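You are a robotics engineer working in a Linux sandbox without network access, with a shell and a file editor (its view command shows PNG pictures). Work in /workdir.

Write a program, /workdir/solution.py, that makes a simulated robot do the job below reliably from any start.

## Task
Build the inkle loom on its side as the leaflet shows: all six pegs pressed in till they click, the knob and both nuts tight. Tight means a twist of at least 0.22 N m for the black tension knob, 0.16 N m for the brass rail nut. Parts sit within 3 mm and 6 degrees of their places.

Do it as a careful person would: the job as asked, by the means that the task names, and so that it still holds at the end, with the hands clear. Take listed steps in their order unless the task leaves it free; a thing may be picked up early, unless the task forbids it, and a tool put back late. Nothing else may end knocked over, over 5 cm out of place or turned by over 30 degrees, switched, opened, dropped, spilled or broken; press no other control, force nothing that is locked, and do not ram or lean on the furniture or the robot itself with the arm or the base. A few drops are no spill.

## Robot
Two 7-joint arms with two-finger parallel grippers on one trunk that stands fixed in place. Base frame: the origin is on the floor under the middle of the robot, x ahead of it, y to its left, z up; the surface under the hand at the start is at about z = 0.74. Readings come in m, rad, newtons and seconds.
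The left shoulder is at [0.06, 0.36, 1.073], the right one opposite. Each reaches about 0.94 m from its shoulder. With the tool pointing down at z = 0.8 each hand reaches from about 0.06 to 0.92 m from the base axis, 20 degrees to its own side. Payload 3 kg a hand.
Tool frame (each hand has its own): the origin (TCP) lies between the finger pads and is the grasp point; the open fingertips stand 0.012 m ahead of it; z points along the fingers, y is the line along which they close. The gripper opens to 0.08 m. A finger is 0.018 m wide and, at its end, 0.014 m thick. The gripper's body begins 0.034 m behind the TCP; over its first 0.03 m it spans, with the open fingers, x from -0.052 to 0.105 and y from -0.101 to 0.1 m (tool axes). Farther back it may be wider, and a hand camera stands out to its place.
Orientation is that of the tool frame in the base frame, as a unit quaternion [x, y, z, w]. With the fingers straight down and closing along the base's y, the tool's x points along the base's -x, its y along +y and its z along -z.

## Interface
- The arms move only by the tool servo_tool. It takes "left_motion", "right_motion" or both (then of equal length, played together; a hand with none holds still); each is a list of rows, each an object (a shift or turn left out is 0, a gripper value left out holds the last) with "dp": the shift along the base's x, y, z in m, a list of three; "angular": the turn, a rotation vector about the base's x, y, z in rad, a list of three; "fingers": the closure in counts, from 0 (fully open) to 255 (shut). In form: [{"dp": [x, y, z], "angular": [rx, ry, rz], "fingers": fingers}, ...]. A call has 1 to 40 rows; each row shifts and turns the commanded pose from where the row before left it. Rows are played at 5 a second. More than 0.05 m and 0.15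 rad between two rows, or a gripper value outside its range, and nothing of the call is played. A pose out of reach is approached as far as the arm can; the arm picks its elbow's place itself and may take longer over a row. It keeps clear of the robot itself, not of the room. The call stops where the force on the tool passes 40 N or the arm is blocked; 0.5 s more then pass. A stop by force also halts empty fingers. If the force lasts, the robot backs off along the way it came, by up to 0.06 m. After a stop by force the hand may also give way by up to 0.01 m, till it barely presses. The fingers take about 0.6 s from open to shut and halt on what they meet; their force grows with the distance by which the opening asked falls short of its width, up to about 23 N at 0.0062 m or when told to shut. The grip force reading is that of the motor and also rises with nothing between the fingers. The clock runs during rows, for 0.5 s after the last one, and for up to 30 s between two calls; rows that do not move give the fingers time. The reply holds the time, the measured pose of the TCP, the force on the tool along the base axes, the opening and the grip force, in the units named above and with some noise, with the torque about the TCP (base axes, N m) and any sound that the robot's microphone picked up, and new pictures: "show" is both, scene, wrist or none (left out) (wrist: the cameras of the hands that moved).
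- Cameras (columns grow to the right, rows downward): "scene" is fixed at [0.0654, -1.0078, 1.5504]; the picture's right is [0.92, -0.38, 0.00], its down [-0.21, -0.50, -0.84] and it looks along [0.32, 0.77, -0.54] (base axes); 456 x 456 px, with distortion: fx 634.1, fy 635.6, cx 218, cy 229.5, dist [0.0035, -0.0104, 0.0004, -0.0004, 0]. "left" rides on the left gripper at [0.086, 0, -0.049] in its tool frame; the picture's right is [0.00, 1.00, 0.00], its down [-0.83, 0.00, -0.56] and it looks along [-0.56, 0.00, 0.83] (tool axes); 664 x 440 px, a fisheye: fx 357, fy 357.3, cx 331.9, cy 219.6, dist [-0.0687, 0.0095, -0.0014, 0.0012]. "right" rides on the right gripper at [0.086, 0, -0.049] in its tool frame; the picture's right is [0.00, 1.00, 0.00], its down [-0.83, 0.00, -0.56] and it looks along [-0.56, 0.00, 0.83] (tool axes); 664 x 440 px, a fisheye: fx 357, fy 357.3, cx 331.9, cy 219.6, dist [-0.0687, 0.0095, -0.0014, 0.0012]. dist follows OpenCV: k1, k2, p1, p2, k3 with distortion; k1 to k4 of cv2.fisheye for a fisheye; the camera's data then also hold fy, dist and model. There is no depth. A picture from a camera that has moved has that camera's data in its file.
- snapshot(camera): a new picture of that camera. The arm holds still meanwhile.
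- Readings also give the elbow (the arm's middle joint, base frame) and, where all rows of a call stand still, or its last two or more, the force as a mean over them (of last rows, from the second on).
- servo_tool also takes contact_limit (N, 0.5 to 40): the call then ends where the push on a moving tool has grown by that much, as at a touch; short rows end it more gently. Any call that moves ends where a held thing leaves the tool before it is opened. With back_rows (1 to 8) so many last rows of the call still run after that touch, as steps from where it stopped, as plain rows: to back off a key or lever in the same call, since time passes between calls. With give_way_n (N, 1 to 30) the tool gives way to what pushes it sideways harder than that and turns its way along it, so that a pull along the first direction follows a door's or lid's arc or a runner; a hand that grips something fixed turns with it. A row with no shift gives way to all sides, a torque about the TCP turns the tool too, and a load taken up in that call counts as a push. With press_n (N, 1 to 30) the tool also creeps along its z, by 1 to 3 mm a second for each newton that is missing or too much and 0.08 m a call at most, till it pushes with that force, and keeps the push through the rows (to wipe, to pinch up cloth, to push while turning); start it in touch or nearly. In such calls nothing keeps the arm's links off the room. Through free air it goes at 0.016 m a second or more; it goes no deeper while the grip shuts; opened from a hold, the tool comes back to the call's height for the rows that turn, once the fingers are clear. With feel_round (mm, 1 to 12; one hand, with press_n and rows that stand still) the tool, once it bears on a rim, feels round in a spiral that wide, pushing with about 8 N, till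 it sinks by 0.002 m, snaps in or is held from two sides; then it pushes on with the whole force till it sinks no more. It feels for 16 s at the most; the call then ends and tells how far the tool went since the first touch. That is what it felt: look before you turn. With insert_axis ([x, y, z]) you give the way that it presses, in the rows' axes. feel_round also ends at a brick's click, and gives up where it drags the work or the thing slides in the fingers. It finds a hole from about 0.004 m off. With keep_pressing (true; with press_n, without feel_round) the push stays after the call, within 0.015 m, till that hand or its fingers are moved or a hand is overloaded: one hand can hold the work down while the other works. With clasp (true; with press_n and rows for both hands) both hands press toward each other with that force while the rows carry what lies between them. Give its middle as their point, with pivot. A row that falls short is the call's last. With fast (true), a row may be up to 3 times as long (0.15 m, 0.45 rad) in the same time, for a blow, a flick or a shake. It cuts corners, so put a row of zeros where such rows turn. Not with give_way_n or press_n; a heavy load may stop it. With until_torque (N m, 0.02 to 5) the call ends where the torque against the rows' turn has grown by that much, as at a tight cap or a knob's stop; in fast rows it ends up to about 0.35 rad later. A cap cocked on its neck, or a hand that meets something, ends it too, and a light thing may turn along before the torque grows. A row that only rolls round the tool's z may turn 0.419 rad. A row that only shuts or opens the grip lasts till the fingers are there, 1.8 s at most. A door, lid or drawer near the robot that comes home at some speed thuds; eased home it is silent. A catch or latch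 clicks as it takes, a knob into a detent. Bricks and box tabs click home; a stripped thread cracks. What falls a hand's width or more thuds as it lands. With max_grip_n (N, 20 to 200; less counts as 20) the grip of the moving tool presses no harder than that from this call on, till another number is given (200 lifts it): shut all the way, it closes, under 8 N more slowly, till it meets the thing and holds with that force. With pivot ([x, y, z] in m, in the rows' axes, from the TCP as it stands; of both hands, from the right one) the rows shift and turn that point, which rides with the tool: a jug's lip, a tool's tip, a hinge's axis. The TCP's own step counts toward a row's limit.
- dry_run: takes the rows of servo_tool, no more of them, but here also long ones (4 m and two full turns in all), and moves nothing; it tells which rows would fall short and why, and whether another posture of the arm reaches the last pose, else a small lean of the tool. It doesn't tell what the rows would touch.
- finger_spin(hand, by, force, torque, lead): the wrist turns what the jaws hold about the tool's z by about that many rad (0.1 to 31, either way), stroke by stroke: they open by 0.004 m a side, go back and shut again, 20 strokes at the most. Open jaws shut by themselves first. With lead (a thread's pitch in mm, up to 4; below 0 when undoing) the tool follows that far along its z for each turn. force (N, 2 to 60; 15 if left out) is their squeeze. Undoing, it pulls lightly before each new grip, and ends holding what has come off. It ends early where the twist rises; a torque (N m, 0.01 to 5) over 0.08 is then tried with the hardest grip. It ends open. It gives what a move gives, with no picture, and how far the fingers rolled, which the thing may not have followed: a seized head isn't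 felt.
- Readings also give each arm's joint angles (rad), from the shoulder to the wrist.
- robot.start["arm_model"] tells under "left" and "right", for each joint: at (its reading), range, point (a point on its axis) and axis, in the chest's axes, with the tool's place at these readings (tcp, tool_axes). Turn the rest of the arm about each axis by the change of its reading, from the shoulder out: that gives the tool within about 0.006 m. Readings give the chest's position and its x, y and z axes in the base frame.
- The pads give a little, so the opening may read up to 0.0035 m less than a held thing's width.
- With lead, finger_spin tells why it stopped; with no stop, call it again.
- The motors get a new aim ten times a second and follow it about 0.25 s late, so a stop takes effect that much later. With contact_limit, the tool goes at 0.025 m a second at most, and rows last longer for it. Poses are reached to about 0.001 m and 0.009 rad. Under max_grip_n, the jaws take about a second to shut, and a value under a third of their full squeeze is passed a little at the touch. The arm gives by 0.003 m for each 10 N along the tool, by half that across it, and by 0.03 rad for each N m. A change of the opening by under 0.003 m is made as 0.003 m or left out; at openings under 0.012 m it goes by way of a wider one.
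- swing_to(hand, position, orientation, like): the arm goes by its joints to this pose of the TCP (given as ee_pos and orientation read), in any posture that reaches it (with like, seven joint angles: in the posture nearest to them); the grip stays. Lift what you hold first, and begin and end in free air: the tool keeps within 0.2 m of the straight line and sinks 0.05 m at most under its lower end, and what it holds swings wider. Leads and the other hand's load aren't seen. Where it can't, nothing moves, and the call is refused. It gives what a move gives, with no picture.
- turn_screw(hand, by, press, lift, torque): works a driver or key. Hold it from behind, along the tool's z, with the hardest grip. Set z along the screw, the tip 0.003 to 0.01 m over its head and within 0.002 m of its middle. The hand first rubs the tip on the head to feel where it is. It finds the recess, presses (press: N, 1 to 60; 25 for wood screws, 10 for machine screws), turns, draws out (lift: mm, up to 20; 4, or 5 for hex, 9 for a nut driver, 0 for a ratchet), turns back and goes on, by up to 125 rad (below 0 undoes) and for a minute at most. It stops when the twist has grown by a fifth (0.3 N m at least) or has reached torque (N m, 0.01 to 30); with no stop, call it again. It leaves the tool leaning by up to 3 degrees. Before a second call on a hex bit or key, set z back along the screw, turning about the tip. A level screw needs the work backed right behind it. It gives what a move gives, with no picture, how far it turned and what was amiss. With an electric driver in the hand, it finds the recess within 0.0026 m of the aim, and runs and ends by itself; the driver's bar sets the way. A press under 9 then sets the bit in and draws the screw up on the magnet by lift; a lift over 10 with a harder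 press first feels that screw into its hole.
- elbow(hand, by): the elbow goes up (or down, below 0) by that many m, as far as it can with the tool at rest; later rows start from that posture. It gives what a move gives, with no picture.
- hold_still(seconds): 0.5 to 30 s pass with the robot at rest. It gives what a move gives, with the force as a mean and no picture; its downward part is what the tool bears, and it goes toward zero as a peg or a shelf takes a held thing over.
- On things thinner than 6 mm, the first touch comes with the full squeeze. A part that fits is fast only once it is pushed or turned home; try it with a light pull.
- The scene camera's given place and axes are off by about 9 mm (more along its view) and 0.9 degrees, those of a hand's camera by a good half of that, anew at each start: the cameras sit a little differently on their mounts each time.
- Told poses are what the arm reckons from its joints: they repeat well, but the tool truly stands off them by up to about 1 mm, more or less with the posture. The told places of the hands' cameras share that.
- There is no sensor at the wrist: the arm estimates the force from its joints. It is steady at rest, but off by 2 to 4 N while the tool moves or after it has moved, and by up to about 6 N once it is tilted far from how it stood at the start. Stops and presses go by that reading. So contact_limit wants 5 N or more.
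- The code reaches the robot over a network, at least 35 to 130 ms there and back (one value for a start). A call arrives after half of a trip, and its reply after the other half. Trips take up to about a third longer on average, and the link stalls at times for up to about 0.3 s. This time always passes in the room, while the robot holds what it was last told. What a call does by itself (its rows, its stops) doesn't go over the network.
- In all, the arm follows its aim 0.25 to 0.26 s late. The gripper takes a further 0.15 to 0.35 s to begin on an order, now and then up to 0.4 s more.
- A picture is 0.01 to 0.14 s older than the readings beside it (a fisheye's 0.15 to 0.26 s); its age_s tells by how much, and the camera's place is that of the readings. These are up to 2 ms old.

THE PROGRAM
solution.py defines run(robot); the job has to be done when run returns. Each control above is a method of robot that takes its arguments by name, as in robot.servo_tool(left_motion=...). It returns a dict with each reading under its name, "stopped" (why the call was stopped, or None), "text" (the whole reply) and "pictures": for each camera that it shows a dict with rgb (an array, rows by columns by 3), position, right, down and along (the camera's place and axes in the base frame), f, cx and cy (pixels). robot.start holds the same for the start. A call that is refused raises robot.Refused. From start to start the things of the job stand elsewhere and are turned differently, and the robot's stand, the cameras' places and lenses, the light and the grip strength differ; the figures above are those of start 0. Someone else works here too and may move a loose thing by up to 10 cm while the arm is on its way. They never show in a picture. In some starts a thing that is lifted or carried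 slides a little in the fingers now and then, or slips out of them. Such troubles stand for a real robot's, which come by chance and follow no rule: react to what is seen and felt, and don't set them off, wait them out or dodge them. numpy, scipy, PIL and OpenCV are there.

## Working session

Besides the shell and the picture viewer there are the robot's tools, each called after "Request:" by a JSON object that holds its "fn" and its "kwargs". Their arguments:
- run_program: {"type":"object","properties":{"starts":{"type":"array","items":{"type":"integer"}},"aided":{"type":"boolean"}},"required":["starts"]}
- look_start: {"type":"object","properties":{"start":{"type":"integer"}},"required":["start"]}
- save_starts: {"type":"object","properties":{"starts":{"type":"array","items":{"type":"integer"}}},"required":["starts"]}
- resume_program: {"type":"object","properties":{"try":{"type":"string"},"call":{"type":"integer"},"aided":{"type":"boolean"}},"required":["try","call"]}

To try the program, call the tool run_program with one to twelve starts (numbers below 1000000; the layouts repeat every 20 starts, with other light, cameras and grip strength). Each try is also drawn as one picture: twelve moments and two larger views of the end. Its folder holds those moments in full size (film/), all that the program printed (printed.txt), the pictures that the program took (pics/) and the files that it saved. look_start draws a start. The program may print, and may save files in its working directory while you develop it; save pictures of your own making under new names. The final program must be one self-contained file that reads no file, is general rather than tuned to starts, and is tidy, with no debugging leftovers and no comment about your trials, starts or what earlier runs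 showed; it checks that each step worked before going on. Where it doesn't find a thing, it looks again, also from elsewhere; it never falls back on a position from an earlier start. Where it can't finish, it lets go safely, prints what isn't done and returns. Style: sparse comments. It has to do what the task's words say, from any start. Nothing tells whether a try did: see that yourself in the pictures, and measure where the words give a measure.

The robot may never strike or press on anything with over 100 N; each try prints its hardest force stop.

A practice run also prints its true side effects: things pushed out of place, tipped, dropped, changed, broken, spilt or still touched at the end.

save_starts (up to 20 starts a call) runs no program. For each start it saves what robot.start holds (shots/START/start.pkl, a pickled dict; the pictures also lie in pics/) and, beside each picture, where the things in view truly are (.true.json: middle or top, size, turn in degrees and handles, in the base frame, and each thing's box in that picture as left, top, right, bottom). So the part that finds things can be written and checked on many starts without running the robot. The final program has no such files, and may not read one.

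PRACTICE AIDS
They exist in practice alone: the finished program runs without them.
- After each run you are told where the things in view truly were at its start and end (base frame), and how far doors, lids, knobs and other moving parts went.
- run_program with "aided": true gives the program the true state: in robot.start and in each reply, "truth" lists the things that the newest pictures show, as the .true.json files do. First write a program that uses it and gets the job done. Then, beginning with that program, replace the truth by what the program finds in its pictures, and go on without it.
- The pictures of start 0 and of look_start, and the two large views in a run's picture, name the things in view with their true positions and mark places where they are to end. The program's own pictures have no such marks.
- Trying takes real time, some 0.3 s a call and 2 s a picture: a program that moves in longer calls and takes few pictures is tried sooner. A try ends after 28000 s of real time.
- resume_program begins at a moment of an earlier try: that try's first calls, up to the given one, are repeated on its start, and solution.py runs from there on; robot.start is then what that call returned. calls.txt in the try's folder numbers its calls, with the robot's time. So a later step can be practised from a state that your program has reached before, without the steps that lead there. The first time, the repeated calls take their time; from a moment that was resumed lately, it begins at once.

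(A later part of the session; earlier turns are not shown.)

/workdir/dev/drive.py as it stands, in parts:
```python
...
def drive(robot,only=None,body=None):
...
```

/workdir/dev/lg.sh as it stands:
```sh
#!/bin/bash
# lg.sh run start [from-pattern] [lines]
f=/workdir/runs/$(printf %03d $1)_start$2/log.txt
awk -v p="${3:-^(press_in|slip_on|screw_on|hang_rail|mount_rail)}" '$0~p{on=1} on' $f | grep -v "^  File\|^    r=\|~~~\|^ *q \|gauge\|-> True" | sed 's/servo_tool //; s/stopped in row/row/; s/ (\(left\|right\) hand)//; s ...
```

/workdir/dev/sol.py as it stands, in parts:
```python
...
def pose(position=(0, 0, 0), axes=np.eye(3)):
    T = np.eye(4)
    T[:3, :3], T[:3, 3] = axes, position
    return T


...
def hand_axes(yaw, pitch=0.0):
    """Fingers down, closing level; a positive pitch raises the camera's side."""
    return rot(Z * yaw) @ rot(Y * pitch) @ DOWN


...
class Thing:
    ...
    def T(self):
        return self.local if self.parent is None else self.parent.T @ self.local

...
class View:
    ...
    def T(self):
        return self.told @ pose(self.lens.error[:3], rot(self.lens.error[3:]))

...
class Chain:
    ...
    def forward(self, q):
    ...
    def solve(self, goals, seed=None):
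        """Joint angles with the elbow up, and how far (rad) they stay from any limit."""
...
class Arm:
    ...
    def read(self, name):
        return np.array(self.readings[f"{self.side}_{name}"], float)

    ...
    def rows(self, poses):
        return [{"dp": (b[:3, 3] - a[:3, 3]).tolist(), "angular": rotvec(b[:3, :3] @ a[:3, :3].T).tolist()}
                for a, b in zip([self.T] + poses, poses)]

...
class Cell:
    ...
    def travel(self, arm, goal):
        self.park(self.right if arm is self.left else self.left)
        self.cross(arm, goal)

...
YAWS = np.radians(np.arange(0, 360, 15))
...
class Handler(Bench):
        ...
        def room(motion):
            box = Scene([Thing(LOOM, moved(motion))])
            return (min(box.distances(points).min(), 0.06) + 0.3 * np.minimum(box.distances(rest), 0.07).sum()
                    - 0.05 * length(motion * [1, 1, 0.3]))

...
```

```bash
cd /workdir; dev/lg.sh 29 1015 "^screw_on nut" 200 | grep -B14 -A12 TROUBLE | cut -c1-140; echo ======; dev/lg.sh 29 1017 "^slip_on rail" 66 | cut -c1-130
```

```text
  fit frame q0.72 moved [12.5 -0.6 0.3] turn [-0. -0. 4.4] err[-1.4 -0.1 0.8] tilt 0.0/0 p84
  fit frame q0.82 moved [-0. 0.2 -0.2] turn [ 0. -0. -0.1] err[-1.4 0. 0.6] tilt 0.0/0 p85
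  fit_best nut q0.80 moved [ 10.2 159.4 102.5] turn [-0.4 0.4] err[-0. 0. 0.6] tilt 0.5/0 p85
  -> -0.987
screw_on nut (160, 0) #753p85
 fetch nut (160, 0) #753p85
  find nut #753p85
   examine nut #753p85
    recognise nut q0.63 [ 480.1 -298.4 761. ] err[ 0.1 -0.4 -0. ] tilt 0.0/0
  pick nut right yaw2.88 pitch0.00 lean0.00 local[0. 0. 4.] m0.15 #764p87
   fit nut q0.82 moved [-0.6 -0. -0.4]  err[-0.5 -0.4 -0.4] tilt 0.0/0 p89
    #788 right [ 478.8 -298.5 765.2] F [0.3, -0.5, 0.0] Tz -0.01 w 0.0 
    #793 right [ 479.2 -298.4 764.2] F [0.1, 0.7, 0.8] Tz -0.04 w 0.0 
    #796 right [ 479.2 -298.4 763. ] F [0.0, 0.5, 0.8] Tz -0.04 w 0.0 
   TROUBLE the fingers missed the nut [#797 p89]
recover nut (160, 0) #797p89
 find_plate frame #797p89
  match frame #806p90
   fit frame q0.62 moved [-0.6 3.9 -0. ] turn [-0. -0. -1.6] err[-0.7 -0.5 -0.5] tilt 0.0/0 p90
screw_on nut (160, 0) #806p90
 fetch nut (160, 0) #806p90
  find nut #806p90
   examine nut #806p90
    recognise nut q0.68 [ 560.3 -257.2 761.2] err[ 0.3 -0.2 0.2] tilt 0.0/0
   examine nut #820p92
    recognise nut q0.76 [ 559.8 -256.5 761.7] err[-0.2 0.5 0.7] tilt 0.0/0
  pick nut right yaw0.00 pitch0.00 lean0.00 local[0. 0. 4.] m0.08 #832p94
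======
slip_on rail (0, 0) #580p64
 fetch rail (0, 0) #580p64
  find rail #580p64
   find_rail #580p64
    match rail #591p66
     fit rail q0.77 moved [ 0.6 0.6 -0.7] turn [ 0. -0. 1.1] err[-0.4 -0.4 0.3] tilt 0.0/0 p66
    fit_best rail q0.77 moved [ 0.1 0.1 -0.7] turn [-1.5 0. ] err[-0.3 -0.3 -0.4] tilt 1.5/0 p66
  pick rail left yaw-1.60 pitch0.00 lean0.04 local[10. 0. 4.] m-0.23 #591p66
   fit rail q0.78 moved [ 0. -0.5 -0.1] turn [-0. 0. -0.1] err[-0.3 -0.8 -0.5] tilt 1.5/0 p68
    #618 left [350.2 -45.8 766.3] F [-1.0, -0.9, 1.5] Tz 0.1 w 0.0318 
 engage_rail left (0, 0) #619p68
   #622 left [415.3 -47.6 907.3] F [0.9, -0.3, 0.2] Tz -0.13 w 0.0 row 3: the held thing left the tool heard: thud
  TROUBLE the rail slipped out of the fingers [#622 p68]
recover rail (0, 0) #622p68
 find_plate frame #622p68
  match frame #630p69
   fit frame q0.62 moved [-2.2 1.3 0.1] turn [-0. -0. -1.8] err[-0.3 -0.3 -0.4] tilt 0.0/0 p69
slip_on rail (0, 0) #630p69
 fetch rail (0, 0) #630p69
  find rail #630p69
   find_rail #630p69
    match rail #642p71
     fit rail q0.49 moved [ 1.8 -3.6 -0.4] turn [-0. -0. -0.8] err[-0.2 -4.6 7.6] tilt 0.0/180 p71
    fit_best rail q0.87 moved [-0.2 4.7 -7.5] turn [-2.3 0.1] err[-0.5 0.1 0.2] tilt 2.3/180 p71
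  make_room rail #642p71
   slide #642p71
    fit frame q0.69 moved [-0.3 -0.8 -0.2] turn [-0. 0. -0.1] err[-0.7 -1.3 -0.6] tilt 0.0/0 p72
    fit frame q0.72 moved [0.4 0.6 0.2] turn [-0. -0. 0.1] err[-0.3 -0.6 -0.3] tilt 0.0/0 p73
     #663 left [453.9 121.1 843.8] F [-2.3, 0.7, 0.1] Tz -0.1 w 0.0187 
     #664 right [ 432.9 -197.9 844.8] F [-0.3, 2.1, -0.1] Tz 0.0 w 0.0187 
    find_plate frame #667p73
     match frame #677p74
      fit frame q0.67 moved [-0.6 1.4 0.3] turn [ 0. -0. -1.8] err[-0.8 -0.2 -0.2] tilt 0.0/0 p74
  find rail #677p74
   find_rail #677p74
    match rail #687p76
     fit rail q0.52 moved [ 0.9 -2.6 -0.5] turn [-0. -0. -0.8] err[-0.1 -3.6 7.5] tilt 0.0/180 p76
    fit_best rail q0.74 moved [ 0.5 4.2 -7.8] turn [-6. 0.4] err[ 0.4 0.5 -0.4] tilt 6.0/180 p76
  make_room rail #687p76
   TROUBLE the fingers can't get at the rail [#687 p76]
recover rail (0, 0) #687p76
 find_plate frame #687p76
  match frame #692p77
   fit frame q0.66 moved [-0.3 1.7 0.3] turn [ 0. -0. -1.8] err[-0.4 0. -0.2] tilt 0.0/0 p77
slip_on rail (0, 0) #692p77
 fetch rail (0, 0) #692p77
  find rail #692p77
   find_rail #692p77
    match rail #702p79
     fit rail q0.52 moved [ 0.6 -2.8 -0.6] turn [-0. -0. -0.7] err[-0.4 -3.8 7.4] tilt 0.0/180 p79
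    fit_best rail q0.73 moved [ 0.6 3.8 -7.4] turn [-4.6 0.2] err[ 0.2 -0. 0. ] tilt 4.6/180 p79
  pick rail right yaw1.51 pitch-0.00 lean0.12 local[30. 0. 10.] m-0.57 #702p79
   fit rail q0.80 moved [ 0.4 0.3 -0.4]  err[ 0.6 0.3 -0.3] tilt 4.6/180 p81
    #726 right [403.9 -8.2 766.5] F [-1.2, 0.5, 0.5] Tz -0.01 w 0.0315 
 engage_rail right (0, 0) #727p81
  fit_best rail q0.89 moved [ 0.7 -0. -1.3] turn [-0.1 -0. ] err[ 0.5 0.1 -1.2] tilt 0.1/175 p82
  fit frame q0.88 moved [ 0.3 -0.6 -0.5]  err[-0.1 -0.6 -0.7] tilt 0.0/0 p82
  fit_best rail q0.90 moved [-0.2 0. -0.1] turn [-0. 0.4] err[ 0.3 0.5 -0.8] tilt 0.4/175 p83
  #744 right [495.8 31.6 866.2] F [-1.9, 0.0, 2.3] Tz 0.04 w 0.0315 row 7: touch
  fit frame q0.82 moved [ 0.1 0.1 -0.3] turn [ 0. 0. -0.] err[-0.1 -0.5 -1. ] tilt 0.0/0 p84
  fit_best rail q0.79 moved [-0.4 0.1 86.2] turn [-0.2 -0.1] err[-0.3 -0.6 -0.3] tilt 0.2/180 p84
  -> 0.222
screw_on nut (-160, 0) #749p84
 fetch nut (-160, 0) #749p84
  find nut #749p84
   examine nut #749p84
```

```bash
cd /workdir; grep -h -A1 "DRY" runs/02[5-9]_*/log.txt | cut -c1-260 | head -30; grep -c "swing" runs/02[5-9]_*/log.txt | grep -v ":0"; dev/lg.sh 29 1008 "^screw_on nut .160" 30 | cut -c1-130; cd dev; python3 rv.py same 29:1008:36,37,50,55
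```

```text
screw_on nut (160, 0) #902p103
 fetch nut (160, 0) #902p103
  find nut #902p103
   examine nut #902p103
    recognise nut q0.80 [ 561.1 -205.8 761.4] err[-0.9 1.2 0.4] tilt 0.0/0
  pick nut left yaw-0.52 pitch0.00 lean0.00 local[0. 0. 4.] m-0.14 #913p105
   fit nut q0.86 moved [ 0.6 -0.2 -0.9] turn [ 0. 0. -0.] err[-0.3 1.1 -0.6] tilt 0.0/0 p107
    #937 left [ 561.7 -205.6 765. ] F [0.7, 0.4, 0.8] Tz -0.02 w 0.0232 
 engage left (160, 0) #938p107
  fit_best nut q0.69 moved [ 0.9 0.4 -0.1] turn [-1.1 0.4] err[ 0.6 0.5 -0.7] tilt 1.2/0 p108
  fit frame q0.63 moved [ 1.2 0.4 -0.4] turn [-0. 0. -0.1] err[-0.3 0.7 -0.7] tilt 0.0/0 p108
  #953 left [ 364.9 -124.5 882. ] F [0.8, 0.5, 0.8] Tz -0.2 w 0.023 row 3: touch
  #954 finger_spin left [ 365.5 -122.7 880.7] F [0.7, -0.4, 1.7] Tz -0.13 w 0.0362 fingers rolled: 12.566 strokes: 5
  fit frame q0.69 moved [-0.5 1.4 0.4] turn [ 0. 0. -0.2] err[-0.8 0.9 -0.3] tilt 0.0/0 p109
  fit_best nut q0.67 moved [ -12. -159.4 106.8] turn [ 0.7 -0.8] err[-0.6 0.7 0. ] tilt 1.1/0 p109
  -> 3.303
  #962 finger_spin left [ 364.1 -121.5 878.6] F [0.0, -0.4, 0.8] Tz 0.02 w 0.0362 fingers rolled: 12.566 strokes: 5
  fit frame q0.69 moved [-0.1 1.6 -0.3] turn [ 0. 0. -0.3] err[ 0.1 0.1 -0.6] tilt 0.0/0 p110
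  fit_best nut q0.68 moved [ -12.7 -159.3 104.7] turn [ 0.7 -0.9] err[-0.4 1.4 -0.4] tilt 1.1/0 p110
  -> 1.215
  #971 finger_spin left [ 362.7 -119.7 876.9] F [0.2, 0.6, 1.1] Tz -0.07 w 0.0362 fingers rolled: 12.566 strokes: 5
  fit frame q0.70 moved [-0.6 2. -0. ] turn [ 0. 0. -0.3] err[-0.6 0.8 -0.6] tilt 0.0/0 p111
  fit_best nut q0.64 moved [ -13.4 -159.2 102.7] turn [ 0.4 -1.2] err[-0.8 1.5 -0.4] tilt 1.3/0 p111
  -> -0.796
  #980 finger_spin left [ 362.5 -118.5 876.1] F [0.9, 0.0, 1.3] Tz -0.22 w 0.0362 the twist at the wrist rose to the torque asked 
  fit frame q0.75 moved [ 0.2 0. -0. ] turn [ 0. 0. -0.1] err[-0.4 0.8 -0.6] tilt 0.0/0 p112
  fit_best nut q0.39 moved [ -13.2 -159.7 103.3] turn [ 0.8 -1. ] err[-0.3 1. 0.2] tilt 1.3/0 p112
  -> -0.162
 tighten left nut (160, 0) #982p112
   #983 left [ 362.5 -118.5 876.1] F [1.2, 0.3, 1.7] Tz -0.2 w 0.023 
```

View /workdir/dev/a.png

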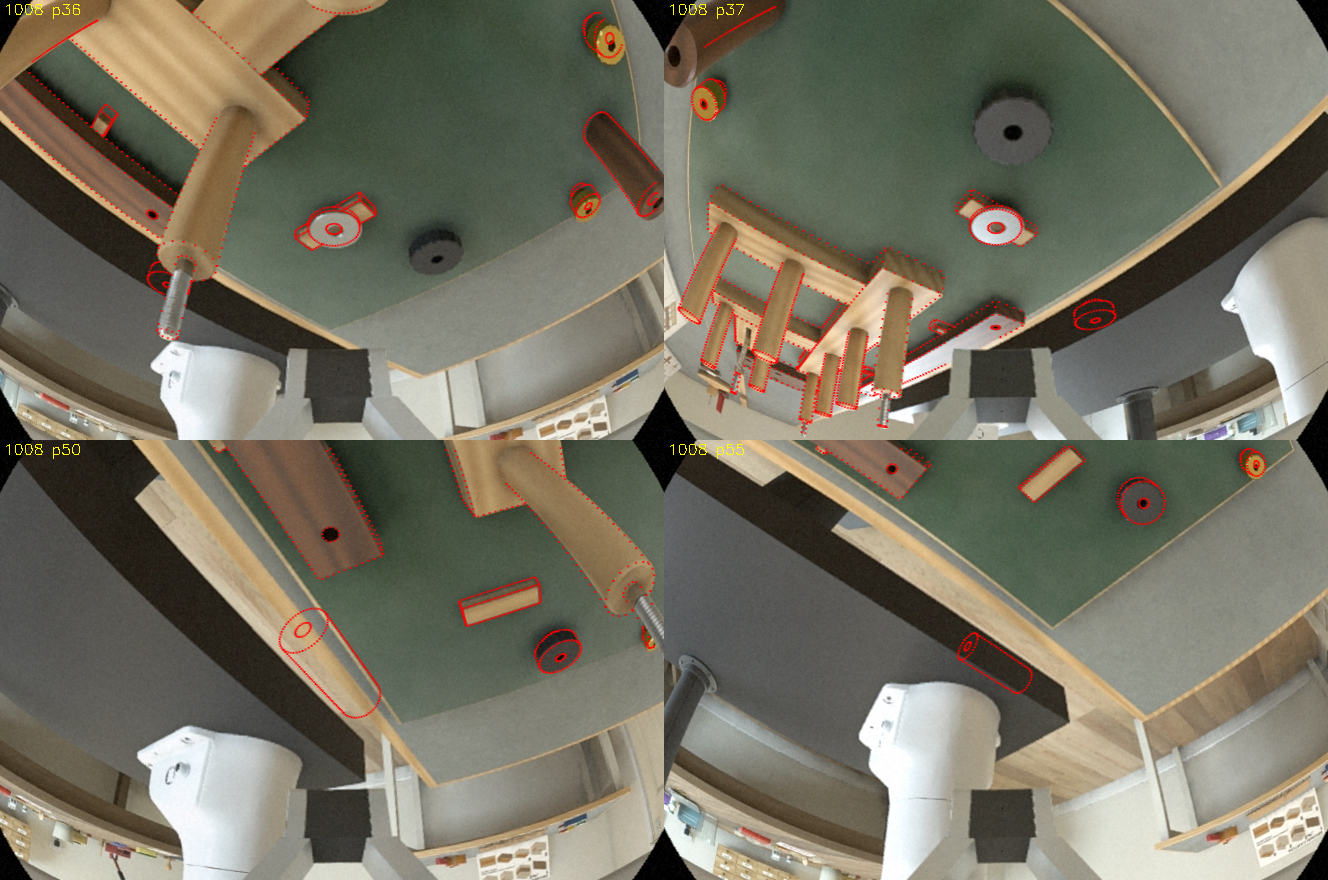

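```bash
cd /workdir; cat > solution.py <<'E'
import sys; sys.path.insert(0,'/workdir/dev')
from drive import *
def body(j):
    j.things=[j.floor,j.rests]
    arm=j.left
    j.travel(arm,pose([0.562,-0.206,0.92],hand_axes(-0.52)))
    print(arm.read('joint angles').round(2).tolist())
    for xy in ((0.355,-0.118),(0.33,-0.16)):
      for yaw in YAWS[::2]:
        goal=pose([*xy,0.905],hand_axes(yaw)); joints,room=arm.chain.solve([goal])
        if room[0]<0.18: continue
        share=np.arange(21)[:,None]/20
        turns=arm.chain.forward(arm.read("joint angles")*(1-share)+joints*share)[0][:,:3,:3]
        way=[pose(*p) for p in zip(np.linspace(arm.T[:3,3],goal[:3,3],21),turns)][1:]
        t=j.robot.dry_run(left_motion=arm.rows(way))['text']
        print(xy,'%.2f room %.2f'%(yaw,room[0]),joints[0].round(2).tolist(),t[:330] if 'fall short' in t else 'ok')
def run(robot): drive(robot,body=body)
E
```

```text
(no output)
```

Request:
{"fn": "run_program", "kwargs": {"starts": [1008], "aided": true}}

```text
start 1008: the program ran to its end; ended at 12 s after 26 calls; force stops 0; side effects: none; picture: runs/030_start1008/film.png
truly, at the start (base frame, m): loom frame middle [0.462, 0.024, 0.812], turned -91.0 degrees; steel loom washer middle [0.364, -0.225, 0.758], turned -91.0 degrees; dark tension sleeve middle [0.548, -0.272, 0.785], turned 143.0 degrees; dark side rail middle [0.296, 0.026, 0.763], turned -91.0 degrees; warp peg middle [0.379, 0.35, 0.801], turned -91.0 degrees; warp peg middle [0.379, 0.295, 0.801], turned -91.0 degrees; warp peg middle [0.439, 0.35, 0.801], turned -91.0 degrees; warp peg middle [0.439, 0.295, 0.801], turned -91.0 degrees; warp peg middle [0.499, 0.349, 0.801], turned -91.0 degrees; warp peg middle [0.499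, 0.294, 0.801], turned -91.0 degrees; black tension knob middle [0.403, -0.285, 0.758], turned 97.0 degrees; brass rail nut middle [0.563, -0.207, 0.758], turned -72.0 degrees; brass rail nut middle [0.517, -0.322, 0.758], turned -142.0 degrees; warp peg holder middle [0.439, 0.322, 0.759], turned -91.0 degrees; green project board middle [0.426, 0.025, 0.748], turned -91.0 degrees; loom leaflet middle [0.745, 0.13, 0.873], turned -89.0 degrees
truly, at the end (base frame, m): loom frame middle [0.462, 0.024, 0.812], turned -91.0 degrees; steel loom washer middle [0.364, -0.225, 0.758], turned -91.0 degrees; dark tension sleeve middle [0.548, -0.272, 0.785], turned 143.0 degrees; dark side rail middle [0.296, 0.026, 0.763], turned -91.0 degrees; warp peg middle [0.379, 0.35, 0.801], turned -91.0 degrees; warp peg middle [0.379, 0.295, 0.801], turned -91.0 degrees; warp peg middle [0.439, 0.35, 0.801], turned -91.0 degrees; warp peg middle [0.439, 0.295, 0.801], turned -91.0 degrees; warp peg middle [0.499, 0.349, 0.801], turned -91.0 degrees; warp peg middle [0.499, 0.294, 0.801], turned -91.0 degrees; black tension knob middle [0.403, -0.285, 0.758], turned 97.0 degrees; brass rail nut middle [0.563, -0.207, 0.758], turned -72.0 degrees; brass rail nut middle [0.517, -0.322, 0.758], turned -142.0 degrees; green project board middle [0.426, 0.025, 0.748], turned -91.0 degrees; loom leaflet middle [0.745, 0.13, 0.873], turned -89.0 degrees
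[0.62, 0.86, 0.34, 1.2, -0.29, 1.13, 0.46]
(0.355, -0.118) 0.00 room 0.86 [1.02, 0.27, 0.0, 2.17, 0.0, 0.69, 1.02] ok
(0.355, -0.118) 0.52 room 0.54 [1.02, 0.27, 0.0, 2.17, 0.0, 0.69, 1.54] ok
(0.355, -0.118) 2.09 room 0.48 [1.02, 0.27, 0.0, 2.17, 0.0, 0.69, -3.17] ok
(0.355, -0.118) 2.62 room 0.86 [1.02, 0.27, 0.0, 2.17, 0.0, 0.69, -2.65] ok
(0.355, -0.118) 3.14 room 0.86 [1.02, 0.27, 0.0, 2.17, 0.0, 0.69, -2.12] ok
(0.355, -0.118) 3.67 room 0.86 [1.02, 0.27, 0.0, 2.17, 0.0, 0.69, -1.6] ok
(0.355, -0.118) 4.19 room 0.86 [1.02, 0.27, 0.0, 2.17, 0.0, 0.69, -1.08] ok
(0.355, -0.118) 4.71 room 0.86 [1.02, 0.27, 0.0, 2.17, 0.0, 0.69, -0.55] ok
(0.355, -0.118) 5.24 room 0.86 [1.02, 0.27, 0.0, 2.17, 0.0, 0.69, -0.03] ok
(0.355, -0.118) 5.76 room 0.86 [1.02, 0.27, 0.0, 2.17, 0.0, 0.69, 0.49] ok
(0.33, -0.16) 0.00 room 0.95 [1.09, 0.33, 0.0, 2.08, 0.0, 0.72, 1.09] ok
(0.33, -0.16) 0.52 room 0.46 [1.09, 0.33, 0.0, 2.08, 0.0, 0.72, 1.62] ok
(0.33, -0.16) 2.09 room 0.55 [1.09, 0.33, 0.0, 2.08, 0.0, 0.72, -3.1] ok
(0.33, -0.16) 2.62 room 0.95 [1.09, 0.33, 0.0, 2.08, 0.0, 0.72, -2.57] ok
(0.33, -0.16) 3.14 room 0.95 [1.09, 0.33, 0.0, 2.08, 0.0, 0.72, -2.05] ok
(0.33, -0.16) 3.67 room 0.95 [1.09, 0.33, 0.0, 2.08, 0.0, 0.72, -1.53] ok
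(0.33, -0.16) 4.19 room 0.95 [1.09, 0.33, 0.0, 2.08, 0.0, 0.72, -1.0] ok
(0.33, -0.16) 4.71 room 0.95 [1.09, 0.33, 0.0, 2.08, 0.0, 0.72, -0.48] ok
(0.33, -0.16) 5.24 room 0.95 [1.09, 0.33, 0.0, 2.08, 0.0, 0.72, 0.04] ok
(0.33, -0.16) 5.76 room 0.95 [1.09, 0.33, 0.0, 2.08, 0.0, 0.72, 0.57] ok
```

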